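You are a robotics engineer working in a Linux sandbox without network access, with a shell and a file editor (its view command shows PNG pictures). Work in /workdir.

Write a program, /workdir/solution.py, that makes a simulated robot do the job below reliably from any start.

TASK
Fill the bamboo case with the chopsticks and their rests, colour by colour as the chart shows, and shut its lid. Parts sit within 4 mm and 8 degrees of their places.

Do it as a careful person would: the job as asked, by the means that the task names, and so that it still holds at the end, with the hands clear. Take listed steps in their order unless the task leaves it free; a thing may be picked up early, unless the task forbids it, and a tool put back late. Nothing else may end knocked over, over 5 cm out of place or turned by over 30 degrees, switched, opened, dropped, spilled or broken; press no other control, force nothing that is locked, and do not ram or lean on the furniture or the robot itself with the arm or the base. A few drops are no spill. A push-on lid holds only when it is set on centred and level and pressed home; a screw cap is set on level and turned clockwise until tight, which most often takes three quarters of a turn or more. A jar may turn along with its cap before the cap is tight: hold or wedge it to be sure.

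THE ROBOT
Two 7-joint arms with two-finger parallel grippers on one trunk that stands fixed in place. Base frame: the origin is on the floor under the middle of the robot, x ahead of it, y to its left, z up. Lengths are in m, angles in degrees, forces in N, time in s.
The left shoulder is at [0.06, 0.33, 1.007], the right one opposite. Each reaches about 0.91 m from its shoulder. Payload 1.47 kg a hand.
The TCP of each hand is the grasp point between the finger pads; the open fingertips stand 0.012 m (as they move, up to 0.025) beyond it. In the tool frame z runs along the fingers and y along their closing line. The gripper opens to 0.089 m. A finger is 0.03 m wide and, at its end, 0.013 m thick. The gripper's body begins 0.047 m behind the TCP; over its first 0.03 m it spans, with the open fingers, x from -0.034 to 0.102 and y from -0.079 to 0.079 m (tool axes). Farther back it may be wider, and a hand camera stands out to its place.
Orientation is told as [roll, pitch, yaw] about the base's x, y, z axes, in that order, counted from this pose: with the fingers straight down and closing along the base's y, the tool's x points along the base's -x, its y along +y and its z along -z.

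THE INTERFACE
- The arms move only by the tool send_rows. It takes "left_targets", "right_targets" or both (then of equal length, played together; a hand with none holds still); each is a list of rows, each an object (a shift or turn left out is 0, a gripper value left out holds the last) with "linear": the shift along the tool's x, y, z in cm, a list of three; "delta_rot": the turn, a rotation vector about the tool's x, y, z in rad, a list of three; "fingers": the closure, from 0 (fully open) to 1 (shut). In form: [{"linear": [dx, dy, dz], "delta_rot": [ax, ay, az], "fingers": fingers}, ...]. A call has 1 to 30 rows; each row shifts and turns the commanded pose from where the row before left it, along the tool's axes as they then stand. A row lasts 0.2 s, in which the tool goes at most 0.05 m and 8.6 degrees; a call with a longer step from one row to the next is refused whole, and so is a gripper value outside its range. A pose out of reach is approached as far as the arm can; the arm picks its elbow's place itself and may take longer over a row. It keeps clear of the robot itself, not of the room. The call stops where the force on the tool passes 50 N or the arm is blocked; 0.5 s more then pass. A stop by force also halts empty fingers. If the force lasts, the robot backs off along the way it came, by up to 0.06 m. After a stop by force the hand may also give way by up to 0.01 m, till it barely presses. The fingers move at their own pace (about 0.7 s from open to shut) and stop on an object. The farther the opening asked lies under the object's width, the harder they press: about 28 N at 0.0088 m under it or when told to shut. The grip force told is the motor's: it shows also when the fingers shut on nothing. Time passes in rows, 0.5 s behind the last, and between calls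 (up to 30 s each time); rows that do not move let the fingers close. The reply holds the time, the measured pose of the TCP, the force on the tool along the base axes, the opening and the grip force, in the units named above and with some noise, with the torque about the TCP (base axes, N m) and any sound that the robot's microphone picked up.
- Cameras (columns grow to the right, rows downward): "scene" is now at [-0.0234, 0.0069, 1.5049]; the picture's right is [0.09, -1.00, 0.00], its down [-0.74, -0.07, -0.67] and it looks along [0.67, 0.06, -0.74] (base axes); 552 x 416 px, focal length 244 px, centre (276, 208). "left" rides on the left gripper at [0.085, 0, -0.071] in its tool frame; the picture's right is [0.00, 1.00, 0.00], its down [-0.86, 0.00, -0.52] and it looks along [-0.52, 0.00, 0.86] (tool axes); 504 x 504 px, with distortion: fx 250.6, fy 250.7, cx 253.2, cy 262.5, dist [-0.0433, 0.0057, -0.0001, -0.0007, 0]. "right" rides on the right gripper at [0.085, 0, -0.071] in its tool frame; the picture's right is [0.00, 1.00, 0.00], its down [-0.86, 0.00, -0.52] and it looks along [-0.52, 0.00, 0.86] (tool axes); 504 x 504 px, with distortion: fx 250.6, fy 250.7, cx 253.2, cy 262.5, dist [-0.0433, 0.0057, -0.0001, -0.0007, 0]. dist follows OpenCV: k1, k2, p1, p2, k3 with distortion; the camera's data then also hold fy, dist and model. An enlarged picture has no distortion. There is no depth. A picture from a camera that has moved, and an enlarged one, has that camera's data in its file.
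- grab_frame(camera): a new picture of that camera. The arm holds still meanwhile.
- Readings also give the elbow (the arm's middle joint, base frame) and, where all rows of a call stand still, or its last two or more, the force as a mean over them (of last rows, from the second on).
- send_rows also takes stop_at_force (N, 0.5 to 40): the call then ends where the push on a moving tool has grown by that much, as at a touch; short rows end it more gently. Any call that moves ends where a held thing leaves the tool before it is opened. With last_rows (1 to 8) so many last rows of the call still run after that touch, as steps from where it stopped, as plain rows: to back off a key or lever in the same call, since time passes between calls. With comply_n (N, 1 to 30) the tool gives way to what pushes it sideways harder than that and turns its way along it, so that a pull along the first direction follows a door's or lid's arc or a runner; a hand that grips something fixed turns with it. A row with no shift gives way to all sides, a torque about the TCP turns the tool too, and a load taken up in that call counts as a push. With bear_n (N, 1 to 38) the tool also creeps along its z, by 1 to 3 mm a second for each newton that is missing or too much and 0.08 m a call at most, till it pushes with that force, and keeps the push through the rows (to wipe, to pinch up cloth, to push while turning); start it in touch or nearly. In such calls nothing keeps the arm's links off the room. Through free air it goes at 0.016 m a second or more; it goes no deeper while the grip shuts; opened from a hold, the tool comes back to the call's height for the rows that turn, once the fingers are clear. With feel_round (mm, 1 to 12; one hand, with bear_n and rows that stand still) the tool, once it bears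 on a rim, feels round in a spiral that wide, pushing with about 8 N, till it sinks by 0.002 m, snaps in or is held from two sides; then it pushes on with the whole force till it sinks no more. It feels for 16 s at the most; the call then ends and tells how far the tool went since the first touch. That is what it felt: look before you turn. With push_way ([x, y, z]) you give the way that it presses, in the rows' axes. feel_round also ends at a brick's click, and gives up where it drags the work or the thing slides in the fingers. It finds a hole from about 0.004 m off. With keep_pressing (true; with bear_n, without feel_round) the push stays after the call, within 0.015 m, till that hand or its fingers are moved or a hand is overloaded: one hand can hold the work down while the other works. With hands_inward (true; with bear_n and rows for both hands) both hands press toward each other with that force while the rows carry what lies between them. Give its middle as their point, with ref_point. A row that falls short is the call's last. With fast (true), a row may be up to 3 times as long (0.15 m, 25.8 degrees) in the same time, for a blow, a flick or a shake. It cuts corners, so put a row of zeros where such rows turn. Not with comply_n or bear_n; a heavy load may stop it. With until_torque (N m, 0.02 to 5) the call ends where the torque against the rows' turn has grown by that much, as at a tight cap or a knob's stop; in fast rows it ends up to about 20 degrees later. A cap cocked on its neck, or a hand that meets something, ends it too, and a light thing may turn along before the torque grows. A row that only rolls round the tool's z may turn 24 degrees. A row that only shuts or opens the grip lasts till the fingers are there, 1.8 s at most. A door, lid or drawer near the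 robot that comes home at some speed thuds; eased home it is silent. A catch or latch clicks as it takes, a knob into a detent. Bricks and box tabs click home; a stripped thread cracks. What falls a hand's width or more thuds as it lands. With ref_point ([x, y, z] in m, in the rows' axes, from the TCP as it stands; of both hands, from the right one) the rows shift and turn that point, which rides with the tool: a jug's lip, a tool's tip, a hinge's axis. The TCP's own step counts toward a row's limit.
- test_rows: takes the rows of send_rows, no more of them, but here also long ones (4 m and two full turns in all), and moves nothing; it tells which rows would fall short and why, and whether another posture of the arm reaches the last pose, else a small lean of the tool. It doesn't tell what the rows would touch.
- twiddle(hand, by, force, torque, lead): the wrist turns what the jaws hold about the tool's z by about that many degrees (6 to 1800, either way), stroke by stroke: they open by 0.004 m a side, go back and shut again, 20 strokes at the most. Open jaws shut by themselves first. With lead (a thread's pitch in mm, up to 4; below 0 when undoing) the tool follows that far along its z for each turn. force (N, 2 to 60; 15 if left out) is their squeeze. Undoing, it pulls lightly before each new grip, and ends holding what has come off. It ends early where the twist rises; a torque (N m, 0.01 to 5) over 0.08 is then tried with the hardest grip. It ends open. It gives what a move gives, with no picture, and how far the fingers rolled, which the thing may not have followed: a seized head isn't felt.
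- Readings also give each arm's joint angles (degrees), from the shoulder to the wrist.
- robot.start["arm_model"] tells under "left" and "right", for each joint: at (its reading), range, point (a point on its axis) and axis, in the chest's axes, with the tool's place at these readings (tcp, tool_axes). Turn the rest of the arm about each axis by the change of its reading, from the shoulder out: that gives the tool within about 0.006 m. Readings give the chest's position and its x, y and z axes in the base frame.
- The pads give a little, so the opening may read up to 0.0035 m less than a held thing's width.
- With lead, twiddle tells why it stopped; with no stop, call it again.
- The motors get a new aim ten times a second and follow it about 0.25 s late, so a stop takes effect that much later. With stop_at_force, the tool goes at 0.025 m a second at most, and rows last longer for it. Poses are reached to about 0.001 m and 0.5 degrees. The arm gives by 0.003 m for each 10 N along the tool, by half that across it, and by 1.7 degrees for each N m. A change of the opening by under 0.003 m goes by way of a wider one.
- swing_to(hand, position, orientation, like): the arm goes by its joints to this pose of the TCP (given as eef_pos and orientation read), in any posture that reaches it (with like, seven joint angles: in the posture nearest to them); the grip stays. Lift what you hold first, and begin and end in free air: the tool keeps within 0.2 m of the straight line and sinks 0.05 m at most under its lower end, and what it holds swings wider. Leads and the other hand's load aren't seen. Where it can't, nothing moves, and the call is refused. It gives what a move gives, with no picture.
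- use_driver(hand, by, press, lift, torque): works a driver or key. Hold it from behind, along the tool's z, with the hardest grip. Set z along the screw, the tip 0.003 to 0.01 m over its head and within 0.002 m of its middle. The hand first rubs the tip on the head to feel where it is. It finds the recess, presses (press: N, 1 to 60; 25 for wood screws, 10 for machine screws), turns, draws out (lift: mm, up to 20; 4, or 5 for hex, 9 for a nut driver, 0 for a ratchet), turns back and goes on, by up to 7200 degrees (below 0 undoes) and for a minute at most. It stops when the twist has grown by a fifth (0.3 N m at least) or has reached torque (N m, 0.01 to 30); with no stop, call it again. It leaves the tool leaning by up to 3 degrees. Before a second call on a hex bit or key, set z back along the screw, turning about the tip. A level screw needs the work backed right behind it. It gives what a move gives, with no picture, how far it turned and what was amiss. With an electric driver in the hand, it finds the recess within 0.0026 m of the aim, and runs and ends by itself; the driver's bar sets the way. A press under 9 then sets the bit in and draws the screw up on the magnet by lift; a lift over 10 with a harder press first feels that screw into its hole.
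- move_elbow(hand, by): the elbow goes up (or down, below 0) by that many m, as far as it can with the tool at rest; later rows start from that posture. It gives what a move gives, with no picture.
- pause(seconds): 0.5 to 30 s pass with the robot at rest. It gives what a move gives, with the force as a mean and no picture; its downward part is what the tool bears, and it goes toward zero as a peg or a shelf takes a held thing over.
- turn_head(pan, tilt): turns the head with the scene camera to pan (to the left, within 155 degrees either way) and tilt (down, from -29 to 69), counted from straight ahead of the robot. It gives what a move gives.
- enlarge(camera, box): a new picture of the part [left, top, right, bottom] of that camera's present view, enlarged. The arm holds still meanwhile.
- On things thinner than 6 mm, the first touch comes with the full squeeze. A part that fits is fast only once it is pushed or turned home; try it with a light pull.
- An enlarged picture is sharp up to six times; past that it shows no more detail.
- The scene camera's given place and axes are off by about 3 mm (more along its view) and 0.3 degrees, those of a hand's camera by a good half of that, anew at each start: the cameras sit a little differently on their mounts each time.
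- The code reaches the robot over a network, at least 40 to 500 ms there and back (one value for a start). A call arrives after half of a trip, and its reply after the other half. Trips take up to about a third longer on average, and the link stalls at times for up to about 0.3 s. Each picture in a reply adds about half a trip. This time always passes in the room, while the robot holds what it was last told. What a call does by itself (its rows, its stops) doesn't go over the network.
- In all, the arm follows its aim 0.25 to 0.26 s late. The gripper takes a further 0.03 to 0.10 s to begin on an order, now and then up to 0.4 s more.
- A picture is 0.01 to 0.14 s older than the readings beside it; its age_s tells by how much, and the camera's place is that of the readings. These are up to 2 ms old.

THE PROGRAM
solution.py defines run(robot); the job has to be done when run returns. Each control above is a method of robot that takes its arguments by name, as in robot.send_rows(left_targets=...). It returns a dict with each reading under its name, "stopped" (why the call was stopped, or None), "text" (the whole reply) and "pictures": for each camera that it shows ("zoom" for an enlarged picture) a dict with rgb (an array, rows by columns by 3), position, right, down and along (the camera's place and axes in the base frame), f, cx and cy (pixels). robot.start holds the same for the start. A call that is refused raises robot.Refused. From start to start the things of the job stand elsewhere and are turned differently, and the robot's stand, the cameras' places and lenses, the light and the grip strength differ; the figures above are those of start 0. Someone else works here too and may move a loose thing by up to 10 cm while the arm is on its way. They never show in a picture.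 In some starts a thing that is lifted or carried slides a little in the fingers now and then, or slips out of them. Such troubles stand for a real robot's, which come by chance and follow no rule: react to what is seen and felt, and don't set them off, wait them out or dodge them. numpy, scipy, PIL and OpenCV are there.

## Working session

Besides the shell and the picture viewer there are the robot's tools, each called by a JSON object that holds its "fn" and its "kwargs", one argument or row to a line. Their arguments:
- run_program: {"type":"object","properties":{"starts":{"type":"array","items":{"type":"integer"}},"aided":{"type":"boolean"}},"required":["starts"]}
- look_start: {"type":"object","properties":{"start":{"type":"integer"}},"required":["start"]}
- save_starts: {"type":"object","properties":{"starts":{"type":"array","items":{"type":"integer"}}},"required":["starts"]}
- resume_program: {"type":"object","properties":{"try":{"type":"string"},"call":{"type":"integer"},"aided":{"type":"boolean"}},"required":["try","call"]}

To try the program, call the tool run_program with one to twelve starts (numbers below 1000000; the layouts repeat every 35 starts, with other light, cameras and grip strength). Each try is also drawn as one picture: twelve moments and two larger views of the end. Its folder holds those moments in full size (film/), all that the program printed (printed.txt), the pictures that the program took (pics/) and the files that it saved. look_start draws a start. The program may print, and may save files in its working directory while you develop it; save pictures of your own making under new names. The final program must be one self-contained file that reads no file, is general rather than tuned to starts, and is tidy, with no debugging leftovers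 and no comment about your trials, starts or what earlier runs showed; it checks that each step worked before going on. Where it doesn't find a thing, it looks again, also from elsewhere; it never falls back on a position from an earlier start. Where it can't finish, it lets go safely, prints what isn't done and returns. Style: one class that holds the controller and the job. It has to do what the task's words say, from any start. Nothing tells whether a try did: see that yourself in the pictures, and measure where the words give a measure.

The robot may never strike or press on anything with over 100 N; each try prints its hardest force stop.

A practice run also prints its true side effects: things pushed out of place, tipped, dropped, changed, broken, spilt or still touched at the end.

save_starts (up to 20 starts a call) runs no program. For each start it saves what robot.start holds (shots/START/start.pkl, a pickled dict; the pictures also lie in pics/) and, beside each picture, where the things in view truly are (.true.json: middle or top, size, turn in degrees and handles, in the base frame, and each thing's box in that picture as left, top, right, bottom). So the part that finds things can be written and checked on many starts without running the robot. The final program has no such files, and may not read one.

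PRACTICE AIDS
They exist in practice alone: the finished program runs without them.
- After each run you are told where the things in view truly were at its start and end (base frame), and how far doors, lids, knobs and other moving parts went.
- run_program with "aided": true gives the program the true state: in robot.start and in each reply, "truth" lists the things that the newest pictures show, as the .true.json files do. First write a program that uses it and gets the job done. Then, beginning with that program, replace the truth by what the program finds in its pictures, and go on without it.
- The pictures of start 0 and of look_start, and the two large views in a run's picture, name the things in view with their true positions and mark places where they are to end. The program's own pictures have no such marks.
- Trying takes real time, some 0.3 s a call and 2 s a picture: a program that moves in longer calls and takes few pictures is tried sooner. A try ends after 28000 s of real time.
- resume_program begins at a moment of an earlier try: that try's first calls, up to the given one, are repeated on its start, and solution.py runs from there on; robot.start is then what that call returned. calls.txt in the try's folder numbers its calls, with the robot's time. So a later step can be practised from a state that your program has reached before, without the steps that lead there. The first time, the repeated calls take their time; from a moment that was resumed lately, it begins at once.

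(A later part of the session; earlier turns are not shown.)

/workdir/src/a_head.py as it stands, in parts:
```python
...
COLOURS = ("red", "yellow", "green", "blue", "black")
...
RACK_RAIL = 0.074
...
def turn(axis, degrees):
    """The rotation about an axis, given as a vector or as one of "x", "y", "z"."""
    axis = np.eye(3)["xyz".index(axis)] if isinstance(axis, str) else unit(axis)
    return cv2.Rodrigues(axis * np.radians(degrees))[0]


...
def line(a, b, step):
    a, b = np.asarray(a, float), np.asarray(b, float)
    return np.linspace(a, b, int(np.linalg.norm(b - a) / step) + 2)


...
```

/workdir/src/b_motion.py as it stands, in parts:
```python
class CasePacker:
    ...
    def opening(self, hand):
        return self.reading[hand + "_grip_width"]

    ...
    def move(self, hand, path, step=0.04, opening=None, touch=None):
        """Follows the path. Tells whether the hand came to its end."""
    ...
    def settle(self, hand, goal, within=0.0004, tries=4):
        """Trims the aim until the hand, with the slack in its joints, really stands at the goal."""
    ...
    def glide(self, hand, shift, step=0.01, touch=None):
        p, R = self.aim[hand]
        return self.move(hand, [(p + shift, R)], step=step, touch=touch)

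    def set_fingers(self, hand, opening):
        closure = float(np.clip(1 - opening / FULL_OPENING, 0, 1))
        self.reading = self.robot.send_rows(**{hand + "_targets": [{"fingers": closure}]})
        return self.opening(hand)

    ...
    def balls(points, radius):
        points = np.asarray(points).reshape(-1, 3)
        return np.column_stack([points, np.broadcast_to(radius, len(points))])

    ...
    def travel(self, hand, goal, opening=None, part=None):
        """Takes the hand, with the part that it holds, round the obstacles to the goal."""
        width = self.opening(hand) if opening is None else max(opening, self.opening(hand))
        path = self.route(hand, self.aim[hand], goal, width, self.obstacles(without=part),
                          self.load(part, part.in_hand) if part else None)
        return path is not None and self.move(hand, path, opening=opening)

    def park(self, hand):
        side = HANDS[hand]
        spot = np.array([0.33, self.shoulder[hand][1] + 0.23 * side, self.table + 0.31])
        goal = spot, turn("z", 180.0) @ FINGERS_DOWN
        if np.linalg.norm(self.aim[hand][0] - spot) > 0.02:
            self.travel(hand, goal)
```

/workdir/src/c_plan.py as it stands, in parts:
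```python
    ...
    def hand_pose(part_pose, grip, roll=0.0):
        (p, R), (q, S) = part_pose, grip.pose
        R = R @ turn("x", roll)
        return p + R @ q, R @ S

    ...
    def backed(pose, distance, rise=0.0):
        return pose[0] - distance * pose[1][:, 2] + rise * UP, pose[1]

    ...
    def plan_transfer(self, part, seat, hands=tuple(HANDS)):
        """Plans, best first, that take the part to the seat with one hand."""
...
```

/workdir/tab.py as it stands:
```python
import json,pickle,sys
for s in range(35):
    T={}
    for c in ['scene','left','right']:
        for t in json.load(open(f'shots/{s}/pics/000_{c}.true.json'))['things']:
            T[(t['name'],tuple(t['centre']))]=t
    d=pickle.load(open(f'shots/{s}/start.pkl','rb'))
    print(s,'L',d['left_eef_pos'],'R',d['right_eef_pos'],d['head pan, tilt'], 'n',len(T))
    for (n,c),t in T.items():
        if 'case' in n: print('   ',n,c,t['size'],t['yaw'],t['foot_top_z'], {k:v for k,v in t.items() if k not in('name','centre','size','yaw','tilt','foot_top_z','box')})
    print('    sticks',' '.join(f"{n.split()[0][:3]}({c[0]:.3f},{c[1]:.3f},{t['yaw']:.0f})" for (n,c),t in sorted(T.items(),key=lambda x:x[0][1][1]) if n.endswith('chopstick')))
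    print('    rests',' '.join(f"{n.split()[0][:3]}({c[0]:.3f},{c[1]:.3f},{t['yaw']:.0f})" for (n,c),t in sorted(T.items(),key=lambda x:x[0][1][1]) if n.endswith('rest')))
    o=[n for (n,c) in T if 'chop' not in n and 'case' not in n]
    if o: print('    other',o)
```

View /workdir/start0/pics/000_scene.png

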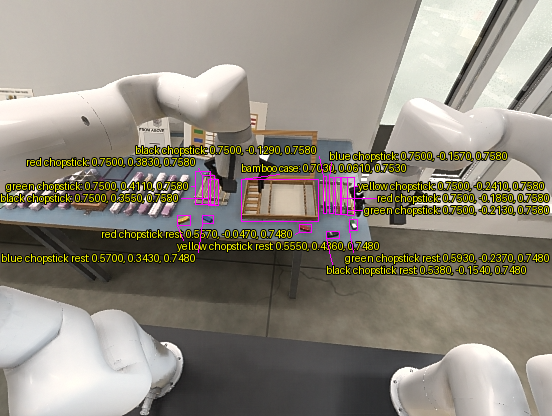

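```bash
cd /workdir; python tab.py | cut -c1-220; cat shots/8/pics/000_scene.true.json | head -c 2500; ls runs/006_start28 runs/010_start6; cat solution.py
```

```text
0 L [0.4401, 0.143, 1.0664] R [0.4111, -0.2127, 1.0316] [5.0, 47.9] n 16
    bamboo case (0.703, 0.061, 0.753) [0.306, 0.214, 0.027] -87.0 [0.74, 0.767] {}
    sticks yel(0.750,-0.241,180) gre(0.750,-0.213,180) red(0.750,-0.185,180) blu(0.750,-0.157,180) bla(0.750,-0.129,180) blu(0.750,0.299,0) yel(0.750,0.327,0) bla(0.750,0.355,0) red(0.750,0.383,0) gre(0.750,0.411,0)
    rests gre(0.593,-0.237,13) bla(0.538,-0.154,107) red(0.557,-0.047,-106) blu(0.570,0.343,65) yel(0.555,0.436,-54)
1 L [0.4409, 0.141, 1.0538] R [0.4027, -0.2279, 1.0402] [8.5, 51.2] n 16
    bamboo case (0.638, 0.108, 0.753) [0.306, 0.214, 0.027] -97.0 [0.74, 0.767] {}
    sticks yel(0.700,-0.241,180) gre(0.700,-0.213,180) red(0.700,-0.185,180) blu(0.700,-0.157,180) bla(0.700,-0.129,180) blu(0.700,0.299,0) yel(0.700,0.327,0) bla(0.700,0.355,0) red(0.700,0.383,0) gre(0.700,0.411,0)
    rests gre(0.535,-0.227,25) bla(0.548,-0.133,-88) red(0.498,-0.097,-32) blu(0.504,0.368,-52) yel(0.565,0.453,9)
2 L [0.3847, 0.0735, 1.0686] R [0.4419, -0.3007, 1.0058] [4.4, 50.2] n 16
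    bamboo case (0.651, 0.053, 0.753) [0.306, 0.214, 0.027] -100.0 [0.74, 0.767] {}
    sticks yel(0.700,-0.291,180) gre(0.700,-0.263,180) red(0.700,-0.235,180) blu(0.700,-0.207,180) bla(0.700,-0.179,180) blu(0.700,0.249,0) yel(0.700,0.277,0) bla(0.700,0.305,0) red(0.700,0.333,0) gre(0.700,0.361,0)
    rests gre(0.491,-0.303,-175) bla(0.498,-0.253,7) red(0.482,-0.158,-19) blu(0.509,0.273,65) yel(0.500,0.355,156)
3 L [0.4516, 0.1012, 1.0228] R [0.4079, -0.2188, 1.0423] [13.7, 51.4] n 16
    bamboo case (0.595, 0.133, 0.753) [0.306, 0.214, 0.027] -90.0 [0.74, 0.767] {}
    sticks yel(0.700,-0.191,180) gre(0.700,-0.163,180) red(0.700,-0.135,180) blu(0.700,-0.107,180) bla(0.700,-0.079,180) blu(0.700,0.349,0) yel(0.700,0.377,0) bla(0.700,0.405,0) red(0.700,0.433,0) gre(0.700,0.461,0)
    rests gre(0.494,-0.173,37) bla(0.558,-0.129,-81) red(0.504,-0.101,-62) blu(0.490,0.345,36) yel(0.529,0.499,-113)
4 L [0.4292, 0.1731, 1.0458] R [0.4114, -0.2119, 1.0323] [13.8, 51.0] n 16
    bamboo case (0.617, 0.17, 0.753) [0.306, 0.214, 0.027] -92.0 [0.74, 0.767] {}
    sticks yel(0.700,-0.191,180) gre(0.700,-0.163,180) red(0.700,-0.135,180) blu(0.700,-0.107,180) bla(0.700,-0.079,180) blu(0.700,0.349,0) yel(0.700,0.377,0) bla(0.700,0.405,0) red(0.700,0.433,0) gre(0.700,0.461,0)
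    rests bla(0.539,-0.165,-35) gre(0.469,-0.162,39) red(0.472,-0.054,27) blu(0.472,0.365,-89) yel(0.512,0.496,75)
5 L [0.3959, 0.2397, 1.0501] R [0.4304, -0.1702, 1.029] [15.8, 49.8] n 16
    bamboo case (0.66, 0.266, 0.753) [0.306, 0.214, 0.027] -9.0 [0.74, 0.767] {}
    sticks yel(0.700,-0.091,180) gre(0.700,-0.063,180) red(0.700,-0.035,180) blu(0.700,-0.007,180) bla(0.700,0.021,180) blu(0.700,0.449,0) yel(0.700,0.477,0) bla(0.700,0.505,0) red(0.700,0.533,0) gre(0.700,0.561,0)
    rests gre(0.549,0.013,-126) bla(0.501,0.019,-76) red(0.525,0.097,129) blu(0.525,0.447,26) yel(0.536,0.604,-136)
6 L [0.4481, 0.1162, 0.9816] R [0.3845, -0.2574, 1.0577] [6.4, 48.5] n 16
    bamboo case (0.707, 0.041, 0.753) [0.306, 0.214, 0.027] -91.0 [0.74, 0.767] {}
    sticks yel(0.750,-0.291,180) gre(0.750,-0.263,180) red(0.750,-0.235,180) blu(0.750,-0.207,180) bla(0.750,-0.179,180) blu(0.750,0.249,0) yel(0.750,0.277,0) bla(0.750,0.305,0) red(0.750,0.333,0) gre(0.750,0.361,0)
    rests gre(0.544,-0.282,29) bla(0.582,-0.215,-16) red(0.556,-0.147,-179) blu(0.528,0.188,-95) yel(0.543,0.381,124)
7 L [0.3699, 0.1288, 1.0826] R [0.3984, -0.2354, 1.0416] [9.1, 51.6] n 16
    bamboo case (0.605, 0.085, 0.753) [0.306, 0.214, 0.027] -90.0 [0.74, 0.767] {}
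    sticks yel(0.700,-0.241,180) gre(0.700,-0.213,180) red(0.700,-0.185,180) blu(0.700,-0.157,180) bla(0.700,-0.129,180) blu(0.700,0.299,0) yel(0.700,0.327,0) bla(0.700,0.355,0) red(0.700,0.383,0) gre(0.700,0.411,0)
    rests gre(0.504,-0.245,-12) bla(0.511,-0.188,-6) red(0.502,-0.136,65) blu(0.524,0.330,122) yel(0.511,0.424,-96)
8 L [0.4624, 0.6531, 1.067] R [0.4207, -0.193, 1.0317] [7.4, 42.7] n 16
    bamboo case (0.72, 0.149, 0.753) [0.306, 0.214, 0.027] -19.0 [0.74, 0.767] {}
    sticks yel(0.750,-0.191,180) gre(0.750,-0.163,180) red(0.750,-0.135,180) blu(0.750,-0.107,180) bla(0.750,-0.079,180) blu(0.750,0.349,0) yel(0.750,0.377,0) bla(0.750,0.405,0) red(0.750,0.433,0) gre(0.750,0.461,0)
    rests gre(0.601,-0.188,55) bla(0.533,-0.167,162) red(0.595,-0.116,127) blu(0.569,0.359,-100) yel(0.596,0.509,-34)
9 L [0.4714, 0.2566, 0.9901] R [0.4501, -0.1081, 1.0345] [22.4, 55.3] n 16
    bamboo case (0.597, 0.258, 0.753) [0.306, 0.214, 0.027] -95.0 [0.74, 0.767] {}
    sticks yel(0.650,-0.091,180) gre(0.650,-0.063,180) red(0.650,-0.035,180) blu(0.650,-0.007,180) bla(0.650,0.021,180) blu(0.650,0.449,0) yel(0.650,0.477,0) bla(0.650,0.505,0) red(0.650,0.533,0) gre(0.650,0.561,0)
    rests gre(0.427,-0.099,17) bla(0.483,-0.052,28) red(0.503,0.044,90) yel(0.499,0.481,-87) blu(0.429,0.552,94)
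10 L [0.457, 0.0739, 1.0324] R [0.4357, -0.309, 1.0278] [2.2, 50.9] n 16
    bamboo case (0.639, 0.069, 0.753) [0.306, 0.214, 0.027] -92.0 [0.74, 0.767] {}
    sticks yel(0.700,-0.241,180) gre(0.700,-0.213,180) red(0.700,-0.185,180) blu(0.700,-0.157,180) bla(0.700,-0.129,180) blu(0.700,0.299,0) yel(0.700,0.327,0) bla(0.700,0.355,0) red(0.700,0.383,0) gre(0.700,0.411,0)
    rests gre(0.538,-0.259,22) bla(0.523,-0.198,12) red(0.485,-0.041,86) blu(0.544,0.288,71) yel(0.499,0.379,-26)
11 L [0.3904, 0.0294, 1.0731] R [0.4267, -0.3211, 1.0373] [5.4, 50.8] n 16
    bamboo case (0.585, 0.037, 0.753) [0.306, 0.214, 0.027] -75.0 [0.74, 0.767] {}
    sticks yel(0.650,-0.291,180) gre(0.650,-0.263,180) red(0.650,-0.235,180) blu(0.650,-0.207,180) bla(0.650,-0.179,180) blu(0.650,0.249,0) yel(0.650,0.277,0) bla(0.650,0.305,0) red(0.650,0.333,0) gre(0.650,0.361,0)
    rests gre(0.478,-0.319,-9) bla(0.462,-0.241,-98) red(0.489,-0.170,25) blu(0.466,0.292,-167) yel(0.451,0.404,35)
12 L [0.4392, 0.1459, 0.9891] R [0.4713, -0.1891, 0.98] [13.7, 51.4] n 16
    bamboo case (0.598, 0.167, 0.753) [0.306, 0.214, 0.027] -86.0 [0.74, 0.767] {}
    sticks yel(0.700,-0.191,180) gre(0.700,-0.163,180) red(0.700,-0.135,180) blu(0.700,-0.107,180) bla(0.700,-0.079,180) blu(0.700,0.349,0) yel(0.700,0.377,0) bla(0.700,0.405,0) red(0.700,0.433,0) gre(0.700,0.461,0)
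    rests gre(0.496,-0.203,0) bla(0.500,-0.122,-162) red(0.551,-0.062,115) blu(0.506,0.403,6) yel(0.499,0.472,97)
13 L [0.4556, 0.0809, 1.0293] R [0.4282, -0.3573, 1.0035] [2.6, 52.7] n 16
    bamboo case (0.59, 0.062, 0.753) [0.306, 0.214, 0.027] -86.0 [0.74, 0.767] {}
    sticks yel(0.650,-0.291,180) gre(0.650,-0.263,180) red(0.650,-0.235,180) blu(0.650,-0.207,180) bla(0.650,-0.179,180) blu(0.650,0.249,0) yel(0.650,0.277,0) bla(0.650,0.305,0) red(0.650,0.333,0) gre(0.650,0.361,0)
    rests gre(0.474,-0.314,131) bla(0.487,-0.208,137) red(0.436,-0.176,88) blu(0.425,0.255,-154) yel(0.498,0.318,-116)
14 L [0.3887, 0.251, 1.0781] R [0.4398, -0.1443, 1.0177] [22.6, 55.6] n 16
    bamboo case (0.532, 0.247, 0.753) [0.306, 0.214, 0.027] -90.0 [0.74, 0.767] {}
    sticks yel(0.600,-0.091,180) gre(0.600,-0.063,180) red(0.600,-0.035,180) blu(0.600,-0.007,180) bla(0.600,0.021,180) blu(0.600,0.449,0) yel(0.600,0.477,0) bla(0.600,0.505,0) red(0.600,0.533,0) gre(0.600,0.561,0)
    rests gre(0.366,-0.119,-4) bla(0.415,-0.052,112) red(0.423,0.021,-31) blu(0.395,0.452,-119) yel(0.398,0.517,-89)
15 L [0.4388, 0.1469, 1.036] R [0.4501, -0.2292, 1.0837] [13.7, 52.1] n 16
    bamboo case (0.596, 0.157, 0.753) [0.306, 0.214, 0.027] -89.0 [0.74, 0.767] {}
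    sticks yel(0.650,-0.141,180) gre(0.650,-0.113,180) red(0.650,-0.085,180) blu(0.650,-0.057,180) bla(0.650,-0.029,180) blu(0.650,0.399,0) yel(0.650,0.427,0) bla(0.650,0.455,0) red(0.650,0.483,0) gre(0.650,0.511,0)
    rests gre(0.450,-0.138,44) bla(0.423,-0.057,14) red(0.486,-0.038,-176) blu(0.444,0.385,147) yel(0.462,0.522,-161)
16 L [0.4448, 0.1279, 1.0099] R [0.5503, -0.3534, 0.998] [6.4, 54.0] n 16
    bamboo case (0.556, 0.088, 0.753) [0.306, 0.214, 0.027] -68.0 [0.74, 0.767] {}
    sticks yel(0.600,-0.241,-180) gre(0.600,-0.213,-180) red(0.600,-0.185,-180) blu(0.600,-0.157,-180) bla(0.600,-0.129,-180) blu(0.600,0.299,0) yel(0.600,0.327,0) bla(0.600,0.355,0) red(0.600,0.383,0) gre(0.600,0.411,0)
    rests gre(0.416,-0.251,87) red(0.439,-0.169,127) bla(0.378,-0.158,-88) blu(0.444,0.318,93) yel(0.419,0.458,-154)
17 L [0.4325, 0.1645, 1.0178] R [0.4382, -0.1499, 1.0568] [20.4, 55.1] n 16
    bamboo case (0.588, 0.199, 0.753) [0.306, 0.214, 0.027] -99.0 [0.74, 0.767] {}
    sticks yel(0.650,-0.141,180) gre(0.650,-0.113,180) red(0.650,-0.085,180) blu(0.650,-0.057,180) bla(0.650,-0.029,180) blu(0.650,0.399,0) yel(0.650,0.427,0) bla(0.650,0.455,0) red(0.650,0.483,0) gre(0.650,0.511,0)
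    rests gre(0.448,-0.144,162) red(0.482,-0.013,119) bla(0.427,0.034,78) blu(0.474,0.455,-102) yel(0.498,0.542,88)
18 L [0.4848, 0.0998, 0.9978] R [0.4321, -0.3774, 1.0235] [11.2, 55.6] n 16
    bamboo case (0.522, 0.051, 0.753) [0.306, 0.214, 0.027] -92.0 [0.74, 0.767] {}
    sticks yel(0.650,-0.291,-180) gre(0.650,-0.263,-180) red(0.650,-0.235,-180) blu(0.650,-0.207,-180) bla(0.650,-0.179,-180) blu(0.650,0.249,0) yel(0.650,0.277,0) bla(0.650,0.305,0) red(0.650,0.333,0) gre(0.650,0.361,0)
    rests gre(0.469,-0.297,115) bla(0.433,-0.206,-135) red(0.511,-0.193,89) blu(0.490,0.302,-102) yel(0.437,0.418,-107)
19 L [0.4129, 0.2087, 1.0587] R [0.4491, -0.112, 1.018] [19.3, 54.1] n 16
    bamboo case (0.545, 0.247, 0.753) [0.306, 0.214, 0.027] -171.0 [0.74, 0.767] {}
    sticks yel(0.600,-0.091,180) gre(0.600,-0.063,180) red(0.600,-0.035,180) blu(0.600,-0.007,180) bla(0.600,0.021,180) blu(0.600,0.449,0) yel(0.600,0.477,0) bla(0.600,0.505,0) red(0.600,0.533,0) gre(0.600,0.561,0)
    rests gre(0.415,-0.106,-161) bla(0.407,-0.040,-12) red(0.397,0.007,-30) blu(0.424,0.507,-127) yel(0.428,0.598,-91)
20 L [0.4425, 0.1358, 1.0194] R [0.4004, -0.232, 1.0656] [7.1, 53.4] n 16
    bamboo case (0.552, 0.069, 0.753) [0.306, 0.214, 0.027] -88.0 [0.74, 0.767] {}
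    sticks yel(0.600,-0.241,180) gre(0.600,-0.213,180) red(0.600,-0.185,180) blu(0.600,-0.157,180) bla(0.600,-0.129,180) blu(0.600,0.299,0) yel(0.600,0.327,0) bla(0.600,0.355,0) red(0.600,0.383,0) gre(0.600,0.411,0)
    rests bla(0.451,-0.200,-72) gre(0.401,-0.187,82) red(0.398,-0.112,33) blu(0.387,0.186,6) yel(0.415,0.437,-41)
21 L [0.4421, 0.1369, 1.0278] R [0.4091, -0.3023, 1.0232] [9.7, 51.7] n 16
    bamboo case (0.624, 0.093, 0.753) [0.306, 0.214, 0.027] -81.0 [0.74, 0.767] {}
    sticks yel(0.700,-0.241,180) gre(0.700,-0.213,180) red(0.700,-0.185,180) blu(0.700,-0.157,180) bla(0.700,-0.129,180) blu(0.700,0.299,0) yel(0.700,0.327,0) bla(0.700,0.355,0) red(0.700,0.383,0) gre(0.700,0.411,0)
    rests bla(0.468,-0.191,101) gre(0.536,-0.181,-11) red(0.527,-0.111,17) blu(0.503,0.365,-37) yel(0.565,0.469,-14)
22 L [0.4241, 0.1851, 1.0562] R [0.4246, -0.1847, 1.0182] [16.0, 51.9] n 16
    bamboo case (0.6, 0.244, 0.753) [0.306, 0.214, 0.027] -80.0 [0.74, 0.767] {}
    sticks yel(0.650,-0.091,180) gre(0.650,-0.063,180) red(0.650,-0.035,180) blu(0.650,-0.007,180) bla(0.650,0.021,180) blu(0.650,0.449,0) yel(0.650,0.477,0) bla(0.650,0.505,0) red(0.650,0.533,0) gre(0.650,0.561,0)
    rests gre(0.485,-0.120,99) bla(0.456,-0.056,-157) red(0.474,0.021,46) yel(0.501,0.458,121) blu(0.440,0.493,137)
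23 L [0.4247, 0.1835, 1.0689] R [0.4516, -0.2868, 1.026] [12.0, 51.7] n 16
    bamboo case (0.574, 0.158, 0.753) [0.306, 0.214, 0.027] -88.0 [0.74, 0.767] {}
    sticks yel(0.650,-0.191,180) gre(0.650,-0.163,180) red(0.650,-0.135,180) blu(0.650,-0.107,180) bla(0.650,-0.079,180) blu(0.650,0.349,0) yel(0.650,0.377,0) bla(0.650,0.405,0) red(0.650,0.433,0) gre(0.650,0.461,0)
    rests gre(0.480,-0.217,1) bla(0.471,-0.145,-21) red(0.450,-0.025,8) blu(0.468,0.353,-47) yel(0.462,0.425,-91)
24 L [0.4329, 0.1637, 1.0409] R [0.5481, -0.1738, 0.9797] [18.8, 51.7] n 16
    bamboo case (0.609, 0.189, 0.753) [0.306, 0.214, 0.027] -92.0 [0.74, 0.767] {}
    sticks yel(0.650,-0.141,180) gre(0.650,-0.113,180) red(0.650,-0.085,180) blu(0.650,-0.057,180) bla(0.650,-0.029,180) blu(0.650,0.399,0) yel(0.650,0.427,0) bla(0.650,0.455,0) red(0.650,0.483,0) gre(0.650,0.511,0)
    rests gre(0.490,-0.117,60) bla(0.443,-0.052,3) red(0.428,0.126,-127) blu(0.497,0.407,34) yel(0.537,0.564,-11)
25 L [0.424, 0.1857, 1.0118] R [0.4124, -0.2104, 1.0606] [9.7, 50.7] n 16
    bamboo case (0.638, 0.213, 0.753) [0.306, 0.214, 0.027] -96.0 [0.74, 0.767] {}
    sticks yel(0.700,-0.141,180) gre(0.700,-0.113,180) red(0.700,-0.085,180) blu(0.700,-0.057,180) bla(0.700,-0.029,180) blu(0.700,0.399,0) yel(0.700,0.427,0) bla(0.700,0.455,0) red(0.700,0.483,0) gre(0.700,0.511,0)
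    rests gre(0.507,-0.125,-87) red(0.533,-0.048,-93) bla(0.474,0.057,-113) blu(0.480,0.319,135) yel(0.504,0.474,-7)
26 L [0.4467, 0.1212, 1.0259] R [0.3915, -0.2468, 1.0609] [11.6, 53.7] n 16
    bamboo case (0.67, 0.05, 0.753) [0.306, 0.214, 0.027] -13.0 [0.74, 0.767] {}
    sticks yel(0.700,-0.241,180) gre(0.700,-0.213,180) red(0.700,-0.185,180) blu(0.700,-0.157,180) bla(0.700,-0.129,180) blu(0.700,0.299,0) yel(0.700,0.327,0) bla(0.700,0.355,0) red(0.700,0.383,0) gre(0.700,0.411,0)
    rests bla(0.504,-0.228,12) gre(0.459,-0.158,-103) red(0.514,-0.139,126) blu(0.537,0.234,-126) yel(0.540,0.409,159)
27 L [0.4467, 0.1207, 0.9982] R [0.4359, -0.2739, 0.9901] [8.3, 50.5] n 16
    bamboo case (0.655, 0.165, 0.753) [0.306, 0.214, 0.027] -84.0 [0.74, 0.767] {}
    sticks yel(0.700,-0.191,180) gre(0.700,-0.163,180) red(0.700,-0.135,180) blu(0.700,-0.107,180) bla(0.700,-0.079,180) blu(0.700,0.349,0) yel(0.700,0.377,0) bla(0.700,0.405,0) red(0.700,0.433,0) gre(0.700,0.461,0)
    rests gre(0.491,-0.135,19) bla(0.557,-0.115,108) red(0.538,-0.030,-12) blu(0.472,0.295,169) yel(0.539,0.445,-169)
28 L [0.4363, 0.1539, 1.0407] R [0.4066, -0.2209, 1.0427] [15.8, 54.5] n 16
    bamboo case (0.498, 0.152, 0.753) [0.306, 0.214, 0.027] -92.0 [0.74, 0.767] {}
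    sticks yel(0.600,-0.191,180) gre(0.600,-0.163,180) red(0.600,-0.135,180) blu(0.600,-0.107,180) bla(0.600,-0.079,180) blu(0.600,0.349,0) yel(0.600,0.377,0) bla(0.600,0.405,0) red(0.600,0.433,0) gre(0.600,0.461,0)
    rests gre(0.392,-0.174,-105) bla(0.444,-0.152,52) red(0.427,-0.060,-162) blu(0.432,0.360,87) yel(0.404,0.509,168)
29 L [0.436, 0.1555, 1.0242] R [0.431, -0.1689, 1.0735] [12.6, 52.2] n 16
    bamboo case (0.61, 0.187, 0.753) [0.306, 0.214, 0.027] -91.0 [0.74, 0.767] {}
    sticks yel(0.650,-0.141,180) gre(0.650,-0.113,180) red(0.650,-0.085,180) blu(0.650,-0.057,180) bla(0.650,-0.029,180) blu(0.650,0.399,0) yel(0.650,0.427,0) bla(0.650,0.455,0) red(0.650,0.483,0) gre(0.650,0.511,0)
    rests gre(0.503,-0.144,-106) bla(0.442,-0.082,-67) red(0.472,-0.019,17) blu(0.475,0.423,67) yel(0.579,0.564,-157)
30 L [0.4457, 0.1245, 1.0266] R [0.444, -0.2493, 1.0642] [9.2, 53.6] n 16
    bamboo case (0.514, 0.048, 0.753) [0.306, 0.214, 0.027] -92.0 [0.74, 0.767] {}
    sticks yel(0.600,-0.241,180) gre(0.600,-0.213,180) red(0.600,-0.185,180) blu(0.600,-0.157,180) bla(0.600,-0.129,180) blu(0.600,0.299,0) yel(0.600,0.327,0) bla(0.600,0.355,0) red(0.600,0.383,0) gre(0.600,0.411,0)
    rests bla(0.399,-0.208,-67) gre(0.444,-0.194,-101) red(0.371,0.027,77) blu(0.451,0.260,135) yel(0.435,0.421,-123)
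31 L [0.4262, 0.1802, 1.0089] R [0.5621, -0.3025, 1.0014] [12.1, 55.9] n 16
    bamboo case (0.57, 0.153, 0.753) [0.306, 0.214, 0.027] -96.0 [0.74, 0.767] {}
    sticks yel(0.650,-0.191,-180) gre(0.650,-0.163,-180) red(0.650,-0.135,-180) blu(0.650,-0.107,-180) bla(0.650,-0.079,-180) blu(0.650,0.349,0) yel(0.650,0.377,0) bla(0.650,0.405,0) red(0.650,0.433,0) gre(0.650,0.461,0)
    rests gre(0.434,-0.190,46) bla(0.513,-0.102,-94) red(0.445,-0.099,-110) blu(0.489,0.404,-56) yel(0.501,0.503,72)
32 L [0.4304, 0.1702, 1.0331] R [0.4395, -0.1454, 1.0328] [16.9, 55.1] n 16
    bamboo case (0.551, 0.169, 0.753) [0.306, 0.214, 0.027] -91.0 [0.74, 0.767] {}
    sticks yel(0.600,-0.141,180) gre(0.600,-0.113,180) red(0.600,-0.085,180) blu(0.600,-0.057,180) bla(0.600,-0.029,180) blu(0.600,0.399,0) yel(0.600,0.427,0) bla(0.600,0.455,0) red(0.600,0.483,0) gre(0.600,0.511,0)
    rests gre(0.365,-0.090,113) bla(0.438,-0.054,-178) red(0.388,0.037,48) blu(0.419,0.445,29) yel(0.435,0.534,110)
33 L [0.4426, 0.1351, 0.9823] R [0.396, -0.2393, 1.0559] [14.3, 51.0] n 16
    bamboo case (0.627, 0.139, 0.753) [0.306, 0.214, 0.027] -83.0 [0.74, 0.767] {}
    sticks yel(0.700,-0.191,180) gre(0.700,-0.163,180) red(0.700,-0.135,180) blu(0.700,-0.107,180) bla(0.700,-0.079,180) blu(0.700,0.349,0) yel(0.700,0.377,0) bla(0.700,0.405,0) red(0.700,0.433,0) gre(0.700,0.461,0)
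    rests gre(0.548,-0.182,-79) bla(0.536,-0.116,26) red(0.537,-0.055,-8) blu(0.531,0.382,-32) yel(0.520,0.467,121)
34 L [0.4337, 0.1616, 1.0697] R [0.4309, -0.1689, 0.995] [10.1, 50.7] n 16
    bamboo case (0.683, 0.223, 0.753) [0.306, 0.214, 0.027] -6.0 [0.74, 0.767] {}
    sticks yel(0.700,-0.141,180) gre(0.700,-0.113,180) red(0.700,-0.085,180) blu(0.700,-0.057,180) bla(0.700,-0.029,180) blu(0.700,0.399,0) yel(0.700,0.427,0) bla(0.700,0.455,0) red(0.700,0.483,0) gre(0.700,0.511,0)
    rests bla(0.480,-0.121,-10) gre(0.549,-0.101,170) red(0.538,0.047,155) blu(0.499,0.403,113) yel(0.519,0.470,-12)
{"time_s": 0.0, "things": [{"name": "bamboo case", "centre": [0.72, 0.149, 0.753], "size": [0.306, 0.214, 0.027], "yaw": -19.0, "tilt": 0, "foot_top_z": [0.74, 0.767], "box": [220, 188, 306, 260]}, {"name": "red chopstick rest", "centre": [0.595, -0.116, 0.748], "size": [0.044, 0.016, 0.017], "yaw": 127.0, "tilt": 0, "foot_top_z": [0.74, 0.757], "box": [328, 248, 341, 258]}, {"name": "red chopstick", "centre": [0.75, 0.433, 0.758], "size": [0.225, 0.007, 0.007], "yaw": 0.0, "tilt": 0, "foot_top_z": [0.754, 0.761], "box": [188, 190, 208, 228]}, {"name": "red chopstick", "centre": [0.75, -0.135, 0.758], "size": [0.225, 0.007, 0.007], "yaw": 180.0, "tilt": 0, "foot_top_z": [0.754, 0.761], "box": [337, 201, 341, 243]}, {"name": "yellow chopstick rest", "centre": [0.596, 0.509, 0.748], "size": [0.044, 0.016, 0.017], "yaw": -34.0, "tilt": 0, "foot_top_z": [0.74, 0.757], "box": [159, 230, 172, 241]}, {"name": "yellow chopstick", "centre": [0.75, 0.377, 0.758], "size": [0.225, 0.007, 0.007], "yaw": 0.0, "tilt": 0, "foot_top_z": [0.754, 0.761], "box": [203, 191, 220, 229]}, {"name": "yellow chopstick", "centre": [0.75, -0.191, 0.758], "size": [0.225, 0.007, 0.007], "yaw": 180.0, "tilt":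 0, "foot_top_z": [0.754, 0.761], "box": [351, 202, 357, 244]}, {"name": "green chopstick rest", "centre": [0.601, -0.188, 0.748], "size": [0.044, 0.016, 0.017], "yaw": 55.0, "tilt": 0, "foot_top_z": [0.74, 0.757], "box": [349, 248, 363, 260]}, {"name": "green chopstick", "centre": [0.75, 0.461, 0.758], "size": [0.225, 0.007, 0.007], "yaw": 0.0, "tilt": 0, "foot_top_z": [0.754, 0.761], "box": [181, 190, 202, 227]}, {"name": "green chopstick", "centre": [0.75, -0.163, 0.758], "size": [0.225, 0.007, 0.007], "yaw": 180.0, "tilt": 0, "foot_top_z": [0.754, 0.761], "box": [344, 202, 349, 244]}, {"name": "blue chopstick rest", "centre": [0.569, 0.359, 0.748], "size": [0.044, 0.016, 0.017], "yaw": -100.0, "tilt": 0, "foot_top_z": [0.74, 0.757], "box": [195, 241, 209, 249]}, {"name": "blue chopstick", "centre": [0.75, 0.349, 0.758], "size": [0.225, 0.007, 0.007], "yaw": 0.0, "tilt": 0, "foot_top_z": [0.754, 0.761], "box": [210, 192, 227, 230]}, {"name": "blue chopstick", "centre": [0.75, -0.107, 0.758], "size": [0.225, 0.007, 0.007], "yaw": 180.0, "tilt": 0, "foot_top_z": [0.754, 0.761], "box": [331, 201, 333, 242]}, {"name": "black chopstick rest", "centre": [0.533, -0.167, 0.748], "size": [0.044, 0.016, 0.017], "yaw": 162.0, "tilt": 0, "foot_top_z": [0.74, 0.757], "box": [347, 262, 355, 276runs/006_start28:
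calls.txt
d0.pkl
d0.png
d0_pose.pkl
d1.pkl
d1.png
d1_pose.pkl
d2.pkl
d2.png
d2_pose.pkl
d3.pkl
d3.png
d3_pose.pkl
d4.pkl
d4.png
d4_pose.pkl
d4z.pkl
d4z.png
d4z_pose.pkl
d5.pkl
d5.png
d5_pose.pkl
d5z.pkl
d5z.png
d5z_pose.pkl
d6.pkl
d6.png
d6_pose.pkl
d7.pkl
d7.png
d7_pose.pkl
d8.pkl
d8.png
d8_pose.pkl
d9.pkl
d9.png
d9_pose.pkl
d9z.pkl
d9z.png
d9z_pose.pkl
e1.pkl
e1.png
e1_pose.pkl
e1z.pkl
e1z.png
e1z_pose.pkl
e2.pkl
e2.png
e2_pose.pkl
film
film.png
pics
printed.txt
r1.pkl
r1.png
r1_pose.pkl
r2.pkl
r2.png
r2_pose.pkl
r3.pkl
r3.png
r3_pose.pkl
r4.pkl
r4.png
r4_pose.pkl
r4z.pkl
r4z.png
r4z_pose.pkl
r5.pkl
r5.png
r5_pose.pkl
s0.pkl
s0.png
s1.pkl
s1.png
solution.py

runs/010_start6:
arm.pkl
calls.txt
film
film.png
log.txt
pics
printed.txt
solution.py
import numpy as np, cv2, pickle
from scipy.spatial.transform import Rotation as Rot
R0=np.diag([-1.,1.,-1.])
def ori2R(o): return Rot.from_euler('xyz',o,degrees=True).as_matrix()@R0
def R2ori(R): return Rot.from_matrix(R@R0.T).as_euler('xyz',degrees=True)
class B:
    def __init__(s,robot):
        s.r=robot; s.last=robot.start; s.n=0
    def pose(s,h): return np.array(s.last[h+'_eef_pos']),ori2R(s.last[h+'_orientation'])
    def rows(s,h,p,R,step=0.045,ang=8.0,fingers=None,n=None):
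        p0,Ra=s.pose(h); rv=Rot.from_matrix(Ra.T@R).as_rotvec()
        n=n or int(max(1,np.ceil(np.linalg.norm(p-p0)/step),np.ceil(np.degrees(np.linalg.norm(rv))/ang)))
        out=[];Rc=Ra
        for i in range(n):
            r={'linear':list(map(float,100*Rc.T@(p-p0)/n)),'delta_rot':list(map(float,rv/n))}
            if fingers is not None: r['fingers']=fingers
            out.append(r); Rc=Rc@Rot.from_rotvec(rv/n).as_matrix()
        return out
    def go(s,h,p,o=(0,0,0),step=0.045,fingers=None,**kw):
        p=np.array(p,float);R=ori2R(o) if np.ndim(o)==1 else o
        rows=s.rows(h,p,R,step=step,fingers=fingers)
        for i in range(0,len(rows),30):
            s.last=s.r.send_rows(**{h+'_targets':rows[i:i+30]},**kw)
        0 and print('go',h,np.round(p,4),'->',s.last[h+'_eef_pos'],s.last[h+'_orientation'],s.last['stopped'],s.last[h+'_grip_width'],s.last[h+'_contact_force'],list(s.last.get('pictures',{})),s.last['clock'])
    def save(s,name,rep,cam):
        pic=rep['pictures'][cam]; pickle.dump(pic,open(name+'.pkl','wb')); cv2.imwrite(name+'.png',np.asarray(pic['rgb'])[:,:,::-1]); return pic
    def grab(s,cam,name):
        return s.save(name,s.r.grab_frame(camera=cam),cam)
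    def zoom(s,cam,box,name):
        return s.save(name,s.r.enlarge(camera=cam,box=[int(b) for b in box]),'zoom')
def proj(pic,P):
    d=np.asarray(P,float)-pic['position']; z=d@np.array(pic['along'])
    x=d@np.array(pic['right'])/z; y=d@np.array(pic['down'])/z
    if 'dist' in pic:
        k1,k2,p1,p2,k3=pic['dist']; r2=x*x+y*y; g=1+k1*r2+k2*r2*r2+k3*r2**3
        x,y=x*g+2*p1*x*y+p2*(r2+2*x*x),y*g+p1*(r2+2*y*y)+2*p2*x*y
    return np.stack([pic['cx']+pic['f']*x,pic['cy']+pic.get('fy',pic['f'])*y],-1)
def tilt(v): return Rot.from_rotvec(np.radians(v)).as_matrix()
def run(robot):
    b=B(robot); out=open('log.txt','w'); data=[]
    def span(h,p,R):
        S=np.array([0.06,0.33 if h=='left' else -0.33,1.007]); z=R[:,2]; d=p-0.2468*z-S; a=d@z; r=np.linalg.norm(d-a*z)
        return np.hypot(a,r-0.076)
    b.go('right',[0.30,-0.52,1.05],[0,0,-60])
    for h,sg in (('left',1),('right',-1)):
        b.go(h,[0.45,0.30*sg,1.0],[0,0,90*sg]); b.go(h,[0.45,0.30*sg,1.0],[0,0,150*sg])
        S=np.array([0.06,0.33*sg,0])
        for az in (20,-10,-35,-50):
            for t,td in ((0,0),(30,0),(30,90),(45,-60)):
                a=np.radians(az*sg); e=np.array([np.cos(a),np.sin(a),0]); c=a+np.radians(td*sg)
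                R=tilt(t*np.array([np.sin(c),-np.cos(c),0]))@ori2R([0,0,150*sg+az*sg])
                p=S+0.6*e+[0,0,0.78]
                rows=b.rows(h,p,R,n=1)+[{'linear':list(map(float,R.T@e))}]*29
                txt=robot.test_rows(**{h+'_targets':rows})['text']
                import re
                m=re.search(r'rows? (\d+)',txt)
                k=int(m.group(1)) if m else 31
                print(h,az,t,td,'last ok span %.4f'%span(h,p+e*0.01*(k-2),R),re.sub(r'\s+',' ',txt)[:150],file=out)
        for p,y,tv in [((0.6,0.33,0.98),180,(0,0,0)),((0.68,0.1,0.98),90,(0,-25,0)),((0.45,-0.05,0.98),90,(0,0,0)),((0.45,-0.2,0.98),90,(-25,0,0)),((0.45,0.1,0.98),200,(0,0,0)),((0.42,0.55,0.9),200,(0,0,0)),((0.62,0.50,0.9),180,(-35,0,0)),((0.55,0.35,1.0),180,(0,-60,0)),((0.62,0.25,1.0),180,(-50,-40,0))]:
            p=np.array(p)*[1,sg,1]; R=tilt(np.array(tv)*[sg,1,sg])@ori2R([0,0,y*sg])
            b.go(h,p,R); l=b.last
            print(h,p,y,tv,'span %.3f'%span(h,p,R),l[h+'_eef_pos'],l[h+'_joint angles'],l[h+'_elbow'],l['stopped'],file=out)
            data.append((h,l[h+'_eef_pos'],l[h+'_orientation'],l[h+'_joint angles'],l[h+'_elbow']))
        b.go(h,[0.30,0.52*sg,1.05],[0,0,120*sg])
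    pickle.dump(data,open('arm.pkl','wb'))
```

```bash
cd /workdir; cat > src/d_act.py <<'EOF'
    # ------------------------------------------------------------------ taking and putting down

    def take(self, part, plan):
        hand, grip = plan.hand, plan.grip
        pose = self.hand_pose(part.pose, grip, plan.pick.roll)
        if not self.travel(hand, self.backed(pose, 0.05), opening=plan.pick.opening):
            return False
        near = self.backed(pose, 0.014)
        self.move(hand, [near], step=0.02)
        self.settle(hand, near)
        self.glide(hand, pose[0] - near[0], step=0.007, touch=5)
        self.settle(hand, pose, within=0.0006, tries=2)
        log('  at grip', np.round(1000 * (self.pose(hand)[0] - pose[0]), 1), self.reading['stopped'], self.reading[hand + '_contact_force'], self.opening(hand))
        width = self.set_fingers(hand, 0.0)
        log('  gripped', width, 'of %.4f' % grip.width, self.reading[hand + '_finger_force'], self.reading[hand + '_contact_force'])
        p, R = self.pose(hand)
        rolled = part.pose[1] @ turn("x", plan.pick.roll)
        part.in_hand = R.T @ (part.pose[0] - p), R.T @ rolled
        lifted = self.backed(self.aim[hand], 0.0, 0.012)
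        self.move(hand, [lifted], step=0.006)
        self.move(hand, [self.backed(lifted, 0.04)], step=0.02)
        log('  lifted', self.opening(hand), self.reading[hand + '_contact_force'])
        return self.opening(hand) > 0.001

    def put(self, part, plan):
        hand = plan.hand
        (p, R), (q, S) = plan.drop.pose, part.in_hand
        R = R @ turn("x", plan.drop.roll) @ S.T
        pose = p - R @ q, R
        if not self.travel(hand, self.backed(pose, 0.0, 0.03), part=part):
            return False
        near = self.backed(pose, 0.0, 0.012)
        self.move(hand, [near], step=0.02)
        self.settle(hand, near)
        self.debug_held(part, hand)
        self.glide(hand, pose[0] - near[0], step=0.006, touch=3)
        log('  at drop', np.round(1000 * (self.pose(hand)[0] - pose[0]), 1), self.reading['stopped'], self.reading[hand + '_contact_force'], self.opening(hand))
        self.set_fingers(hand, plan.grip.width + 0.0035)
        log('  opened', self.opening(hand), self.reading[hand + '_contact_force'], self.reading['text'][-80:].replace('\n', ' '))
        self.move(hand, [self.backed(self.aim[hand], 0.05)], step=0.015)
        part.pose = plan.drop.pose
        return True

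EOF
cat > dev_a.py <<'EOF'

import time
_LOG = open('log.txt', 'w')
def log(*a):
    print(*a, file=_LOG, flush=True)

class Dev(CasePacker):
    def truth(self, cam):
        r = self.robot.grab_frame(camera=cam); self.reading = r
        return r['truth']['things'] if isinstance(r['truth'], dict) else r['truth']
    def find(self, part, things, near):
        name = part.colour + (' chopstick' if part.kind == 'chopstick' else ' chopstick rest')
        c = [t for t in things if t['name'] == name]
        return min(c, key=lambda t: np.linalg.norm(np.array(t['centre']) - near)) if c else None
    def debug_held(self, part, hand):
        T = self.truth(hand); p, R = self.pose(hand); e = p + R @ part.in_hand[0]; ex = (R @ part.in_hand[1])[:, 0]
        t = self.find(part, T, e)
        if t: log('  held: true-exp (case axes)', np.round(1000 * (np.array(t['centre']) - e) @ self.case[1], 1), 'yaw', t['yaw'], '%.1f' % np.degrees(np.arctan2(ex[1], ex[0])), 'tilt', t['tilt'], t['foot_top_z'])

def run(robot):
    j = Dev(robot); j.table = 0.74
    things = robot.start['truth']
    things = things['things'] if isinstance(things, dict) else things
    log(things[0])
    for t in things:
        c = np.array(t['centre']); R = turn('z', t['yaw'])
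        if 'case' in t['name']: j.case = (np.array([c[0], c[1], 0.74]), R)
        else:
            kind = 'rest' if t['name'].endswith('rest') else 'chopstick'; c[2] = 0.7485 if kind == 'rest' else 0.758
            j.parts.append(Record(kind=kind, colour=t['name'].split()[0], pose=(c, R)))
            if kind == 'chopstick':
                for e in (-1, 1): j.fixtures.append(j.balls(c + line((e * RACK_RAIL, -0.014, 0.003), (e * RACK_RAIL, 0.014, 0.003), 0.004) @ R.T, 0.003))
    log(len(j.parts))
    for row, col in enumerate(COLOURS):
        st = sorted([p for p in j.parts if p.colour == col and p.kind == 'chopstick'], key=lambda p: -p.pose[0][1])
        rs = [p for p in j.parts if p.colour == col and p.kind == 'rest']
        for p, side in zip(st + rs, (1, -1, 0)):
            seat = j.seat(p.kind, row, side); P = j.plan_transfer(p, seat)
            if not P: log(col, side, 'NONE'); continue
            q = P[0]
            log(col, p.kind, side, q.hand, 'cost %.1f pitch %.0f rolls %d %d h %.1f' % (q.cost, np.degrees(np.arcsin(q.grip.pose[1][0, 2])), q.pick.roll, q.drop.roll, 1000 * (q.drop.pose[0][2] - seat[0][2])), 'clock', j.reading['clock'])
            j.park('left' if q.hand == 'right' else 'right')
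            ok = j.take(p, q) and j.put(p, q)
            T = j.truth(q.hand); t = j.find(p, T, seat[0])
            log('  ok', ok, t and (np.round(1000 * (np.array(t['centre']) - seat[0]) @ j.case[1], 1), t['yaw'], t['tilt'], t['foot_top_z']))
            if not ok: j.set_fingers(q.hand, 0.03)
            p.pose = seat
    j.park('left'); j.park('right')
EOF
cat src/a_head.py src/b_motion.py src/c_plan.py src/d_act.py dev_a.py > solution.py; python -c "import ast;ast.parse(open('solution.py').read())"
```

```text
(no output)
```

{"fn": "run_program", "kwargs": {
  "starts": [3],
  "aided": true
}}

```text
start 3: the program crashed; ended at 28 s after 15 calls; force stops 0; side effects: stick red a is still touched; picture: runs/011_start3/film.png
truly, at the start (base frame, m): bamboo case middle [0.595, 0.133, 0.753], turned -90.0 degrees; red chopstick rest middle [0.504, -0.101, 0.748], turned -62.0 degrees; red chopstick middle [0.7, 0.433, 0.758], turned 0.0 degrees; red chopstick middle [0.7, -0.135, 0.758], turned 180.0 degrees; yellow chopstick rest middle [0.529, 0.499, 0.748], turned -113.0 degrees; yellow chopstick middle [0.7, 0.377, 0.758], turned 0.0 degrees; yellow chopstick middle [0.7, -0.191, 0.758], turned 180.0 degrees; green chopstick rest middle [0.494, -0.173, 0.748], turned 37.0 degrees; green chopstick middle [0.7, 0.461, 0.758], turned 0.0 degrees; green chopstick middle [0.7, -0.163, 0.758], turned 180.0 degrees; blue chopstick rest middle [0.49, 0.345, 0.748], turned 36.0 degrees; blue chopstick middle [0.7, 0.349, 0.758], turned 0.0 degrees; blue chopstick middle [0.7, -0.107, 0.758], turned 180.0 degrees; black chopstick rest middle [0.558, -0.129, 0.748], turned -81.0 degrees; black chopstick middle [0.7, 0.405, 0.758], turned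 0.0 degrees; black chopstick middle [0.7, -0.079, 0.758], turned 180.0 degrees
truly, at the end (base frame, m): bamboo case middle [0.595, 0.133, 0.753], turned -90.0 degrees; red chopstick rest middle [0.504, -0.101, 0.748], turned -62.0 degrees; red chopstick middle [0.679, 0.102, 0.771], turned -90.0 degrees; red chopstick middle [0.7, -0.135, 0.758], turned 180.0 degrees; yellow chopstick middle [0.7, 0.377, 0.758], turned 0.0 degrees; yellow chopstick middle [0.7, -0.191, 0.758], turned 180.0 degrees; green chopstick rest middle [0.494, -0.173, 0.748], turned 37.0 degrees; green chopstick middle [0.7, -0.163, 0.758], turned 180.0 degrees; blue chopstick rest middle [0.49, 0.345, 0.748], turned 36.0 degrees; blue chopstick middle [0.7, 0.349, 0.758], turned 0.0 degrees; blue chopstick middle [0.7, -0.107, 0.758], turned 180.0 degrees; black chopstick rest middle [0.558, -0.129, 0.748], turned -81.0 degrees; black chopstick middle [0.7, 0.405, 0.758], turned 0.0 degrees; black chopstick middle [0.7, -0.079, 0.758], turned 180.0 degrees; case lid middle [0.759, 0.134, 0.858], turned to 120.0 degrees (shut 0.0, open 120.0); colour chart middle [0.991, 0.423, 0.873], turned -100.0 degrees
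truly, parts that move: case lid turns from 0 (shut) to 120 (open) degrees: 120 at the start, 120 to 120 on the way, 120 at the end
Traceback (most recent call last):
  File "solution.py", line 536, in run
    ok = j.take(p, q) and j.put(p, q)
                          ~~~~~^^^^^^
  File "solution.py", line 485, in put
    self.debug_held(part, hand)
    ~~~~~~~~~~~~~~~^^^^^^^^^^^^
  File "solution.py", line 509, in debug_held
    T = self.truth(hand); p, R = self.pose(hand); e = p + R @ part.in_hand[0]; ex = (R @ part.in_hand[1])[:, 0]
                                 ~~~~~~~~~^^^^^^
  File "solution.py", line 104, in pose
    turned = Rotation.from_euler("xyz", self.reading[hand + "_orientation"], degrees=True)
                                        ~~~~~~~~~~~~^^^^^^^^^^^^^^^^^^^^^^^
KeyError: 'left_orientation'
```

```bash
cd /workdir; cat runs/011_start3/log.txt; sed -i 's/r = self.robot.grab_frame(camera=cam); self.reading = r/r = self.robot.grab_frame(camera=cam)/' dev_a.py; cat src/a_head.py src/b_motion.py src/c_plan.py src/d_act.py dev_a.py > solution.py
```

```text
{'name': 'bamboo case', 'centre': [0.595, 0.133, 0.753], 'size': [0.306, 0.214, 0.027], 'yaw': -90.0, 'tilt': 0, 'foot_top_z': [0.74, 0.767]}
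15
red chopstick 1 left cost 1.2 pitch 0 rolls 0 14 h 1.0 clock 0.0
  at grip [ 0.   0.2 -0.4] None [-0.2, -0.2, 0.1] 0.0155
  gripped 0.006 of 0.0060 27.1 [0.8, 0.4, 0.0]
  lifted 0.006 [0.7, -0.4, -0.5]
```

{"fn": "run_program", "kwargs": {
  "starts": [3],
  "aided": true
}}

```text
start 3: the program ran to its end; ended at 347 s after 218 calls; force stops 0; side effects: none; picture: runs/012_start3/film.png
truly, at the start (base frame, m): bamboo case middle [0.595, 0.133, 0.753], turned -90.0 degrees; red chopstick rest middle [0.504, -0.101, 0.748], turned -62.0 degrees; red chopstick middle [0.7, 0.433, 0.758], turned 0.0 degrees; red chopstick middle [0.7, -0.135, 0.758], turned 180.0 degrees; yellow chopstick rest middle [0.529, 0.499, 0.748], turned -113.0 degrees; yellow chopstick middle [0.7, 0.377, 0.758], turned 0.0 degrees; yellow chopstick middle [0.7, -0.191, 0.758], turned 180.0 degrees; green chopstick rest middle [0.494, -0.173, 0.748], turned 37.0 degrees; green chopstick middle [0.7, 0.461, 0.758], turned 0.0 degrees; green chopstick middle [0.7, -0.163, 0.758], turned 180.0 degrees; blue chopstick rest middle [0.49, 0.345, 0.748], turned 36.0 degrees; blue chopstick middle [0.7, 0.349, 0.758], turned 0.0 degrees; blue chopstick middle [0.7, -0.107, 0.758], turned 180.0 degrees; black chopstick rest middle [0.558, -0.129, 0.748], turned -81.0 degrees; black chopstick middle [0.7, 0.405, 0.758], turned 0.0 degrees; black chopstick middle [0.7, -0.079, 0.758], turned 180.0 degrees
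truly, at the end (base frame, m): bamboo case middle [0.595, 0.133, 0.753], turned -90.0 degrees; red chopstick rest middle [0.672, 0.25, 0.753], turned -90.0 degrees; red chopstick middle [0.702, 0.432, 0.758], turned 0.0 degrees; red chopstick middle [0.7, -0.135, 0.758], turned 180.0 degrees; yellow chopstick rest middle [0.633, 0.249, 0.753], turned -90.0 degrees; yellow chopstick middle [0.641, 0.1, 0.758], turned -90.0 degrees; yellow chopstick middle [0.7, -0.191, 0.758], turned 180.0 degrees; green chopstick rest middle [0.594, 0.25, 0.753], turned -90.0 degrees; green chopstick middle [0.604, 0.102, 0.761], turned -90.0 degrees; green chopstick middle [0.7, -0.163, 0.758], turned 180.0 degrees; blue chopstick rest middle [0.556, 0.249, 0.753], turned -90.0 degrees; blue chopstick middle [0.565, 0.1, 0.758], turned -90.0 degrees; blue chopstick middle [0.7, -0.107, 0.758], turned 180.0 degrees; black chopstick rest middle [0.519, 0.251, 0.753], turned -90.0 degrees; black chopstick middle [0.527, 0.101, 0.758], turned -90.0 degrees; black chopstick middle [0.7, -0.079, 0.758], turned 180.0 degrees
```

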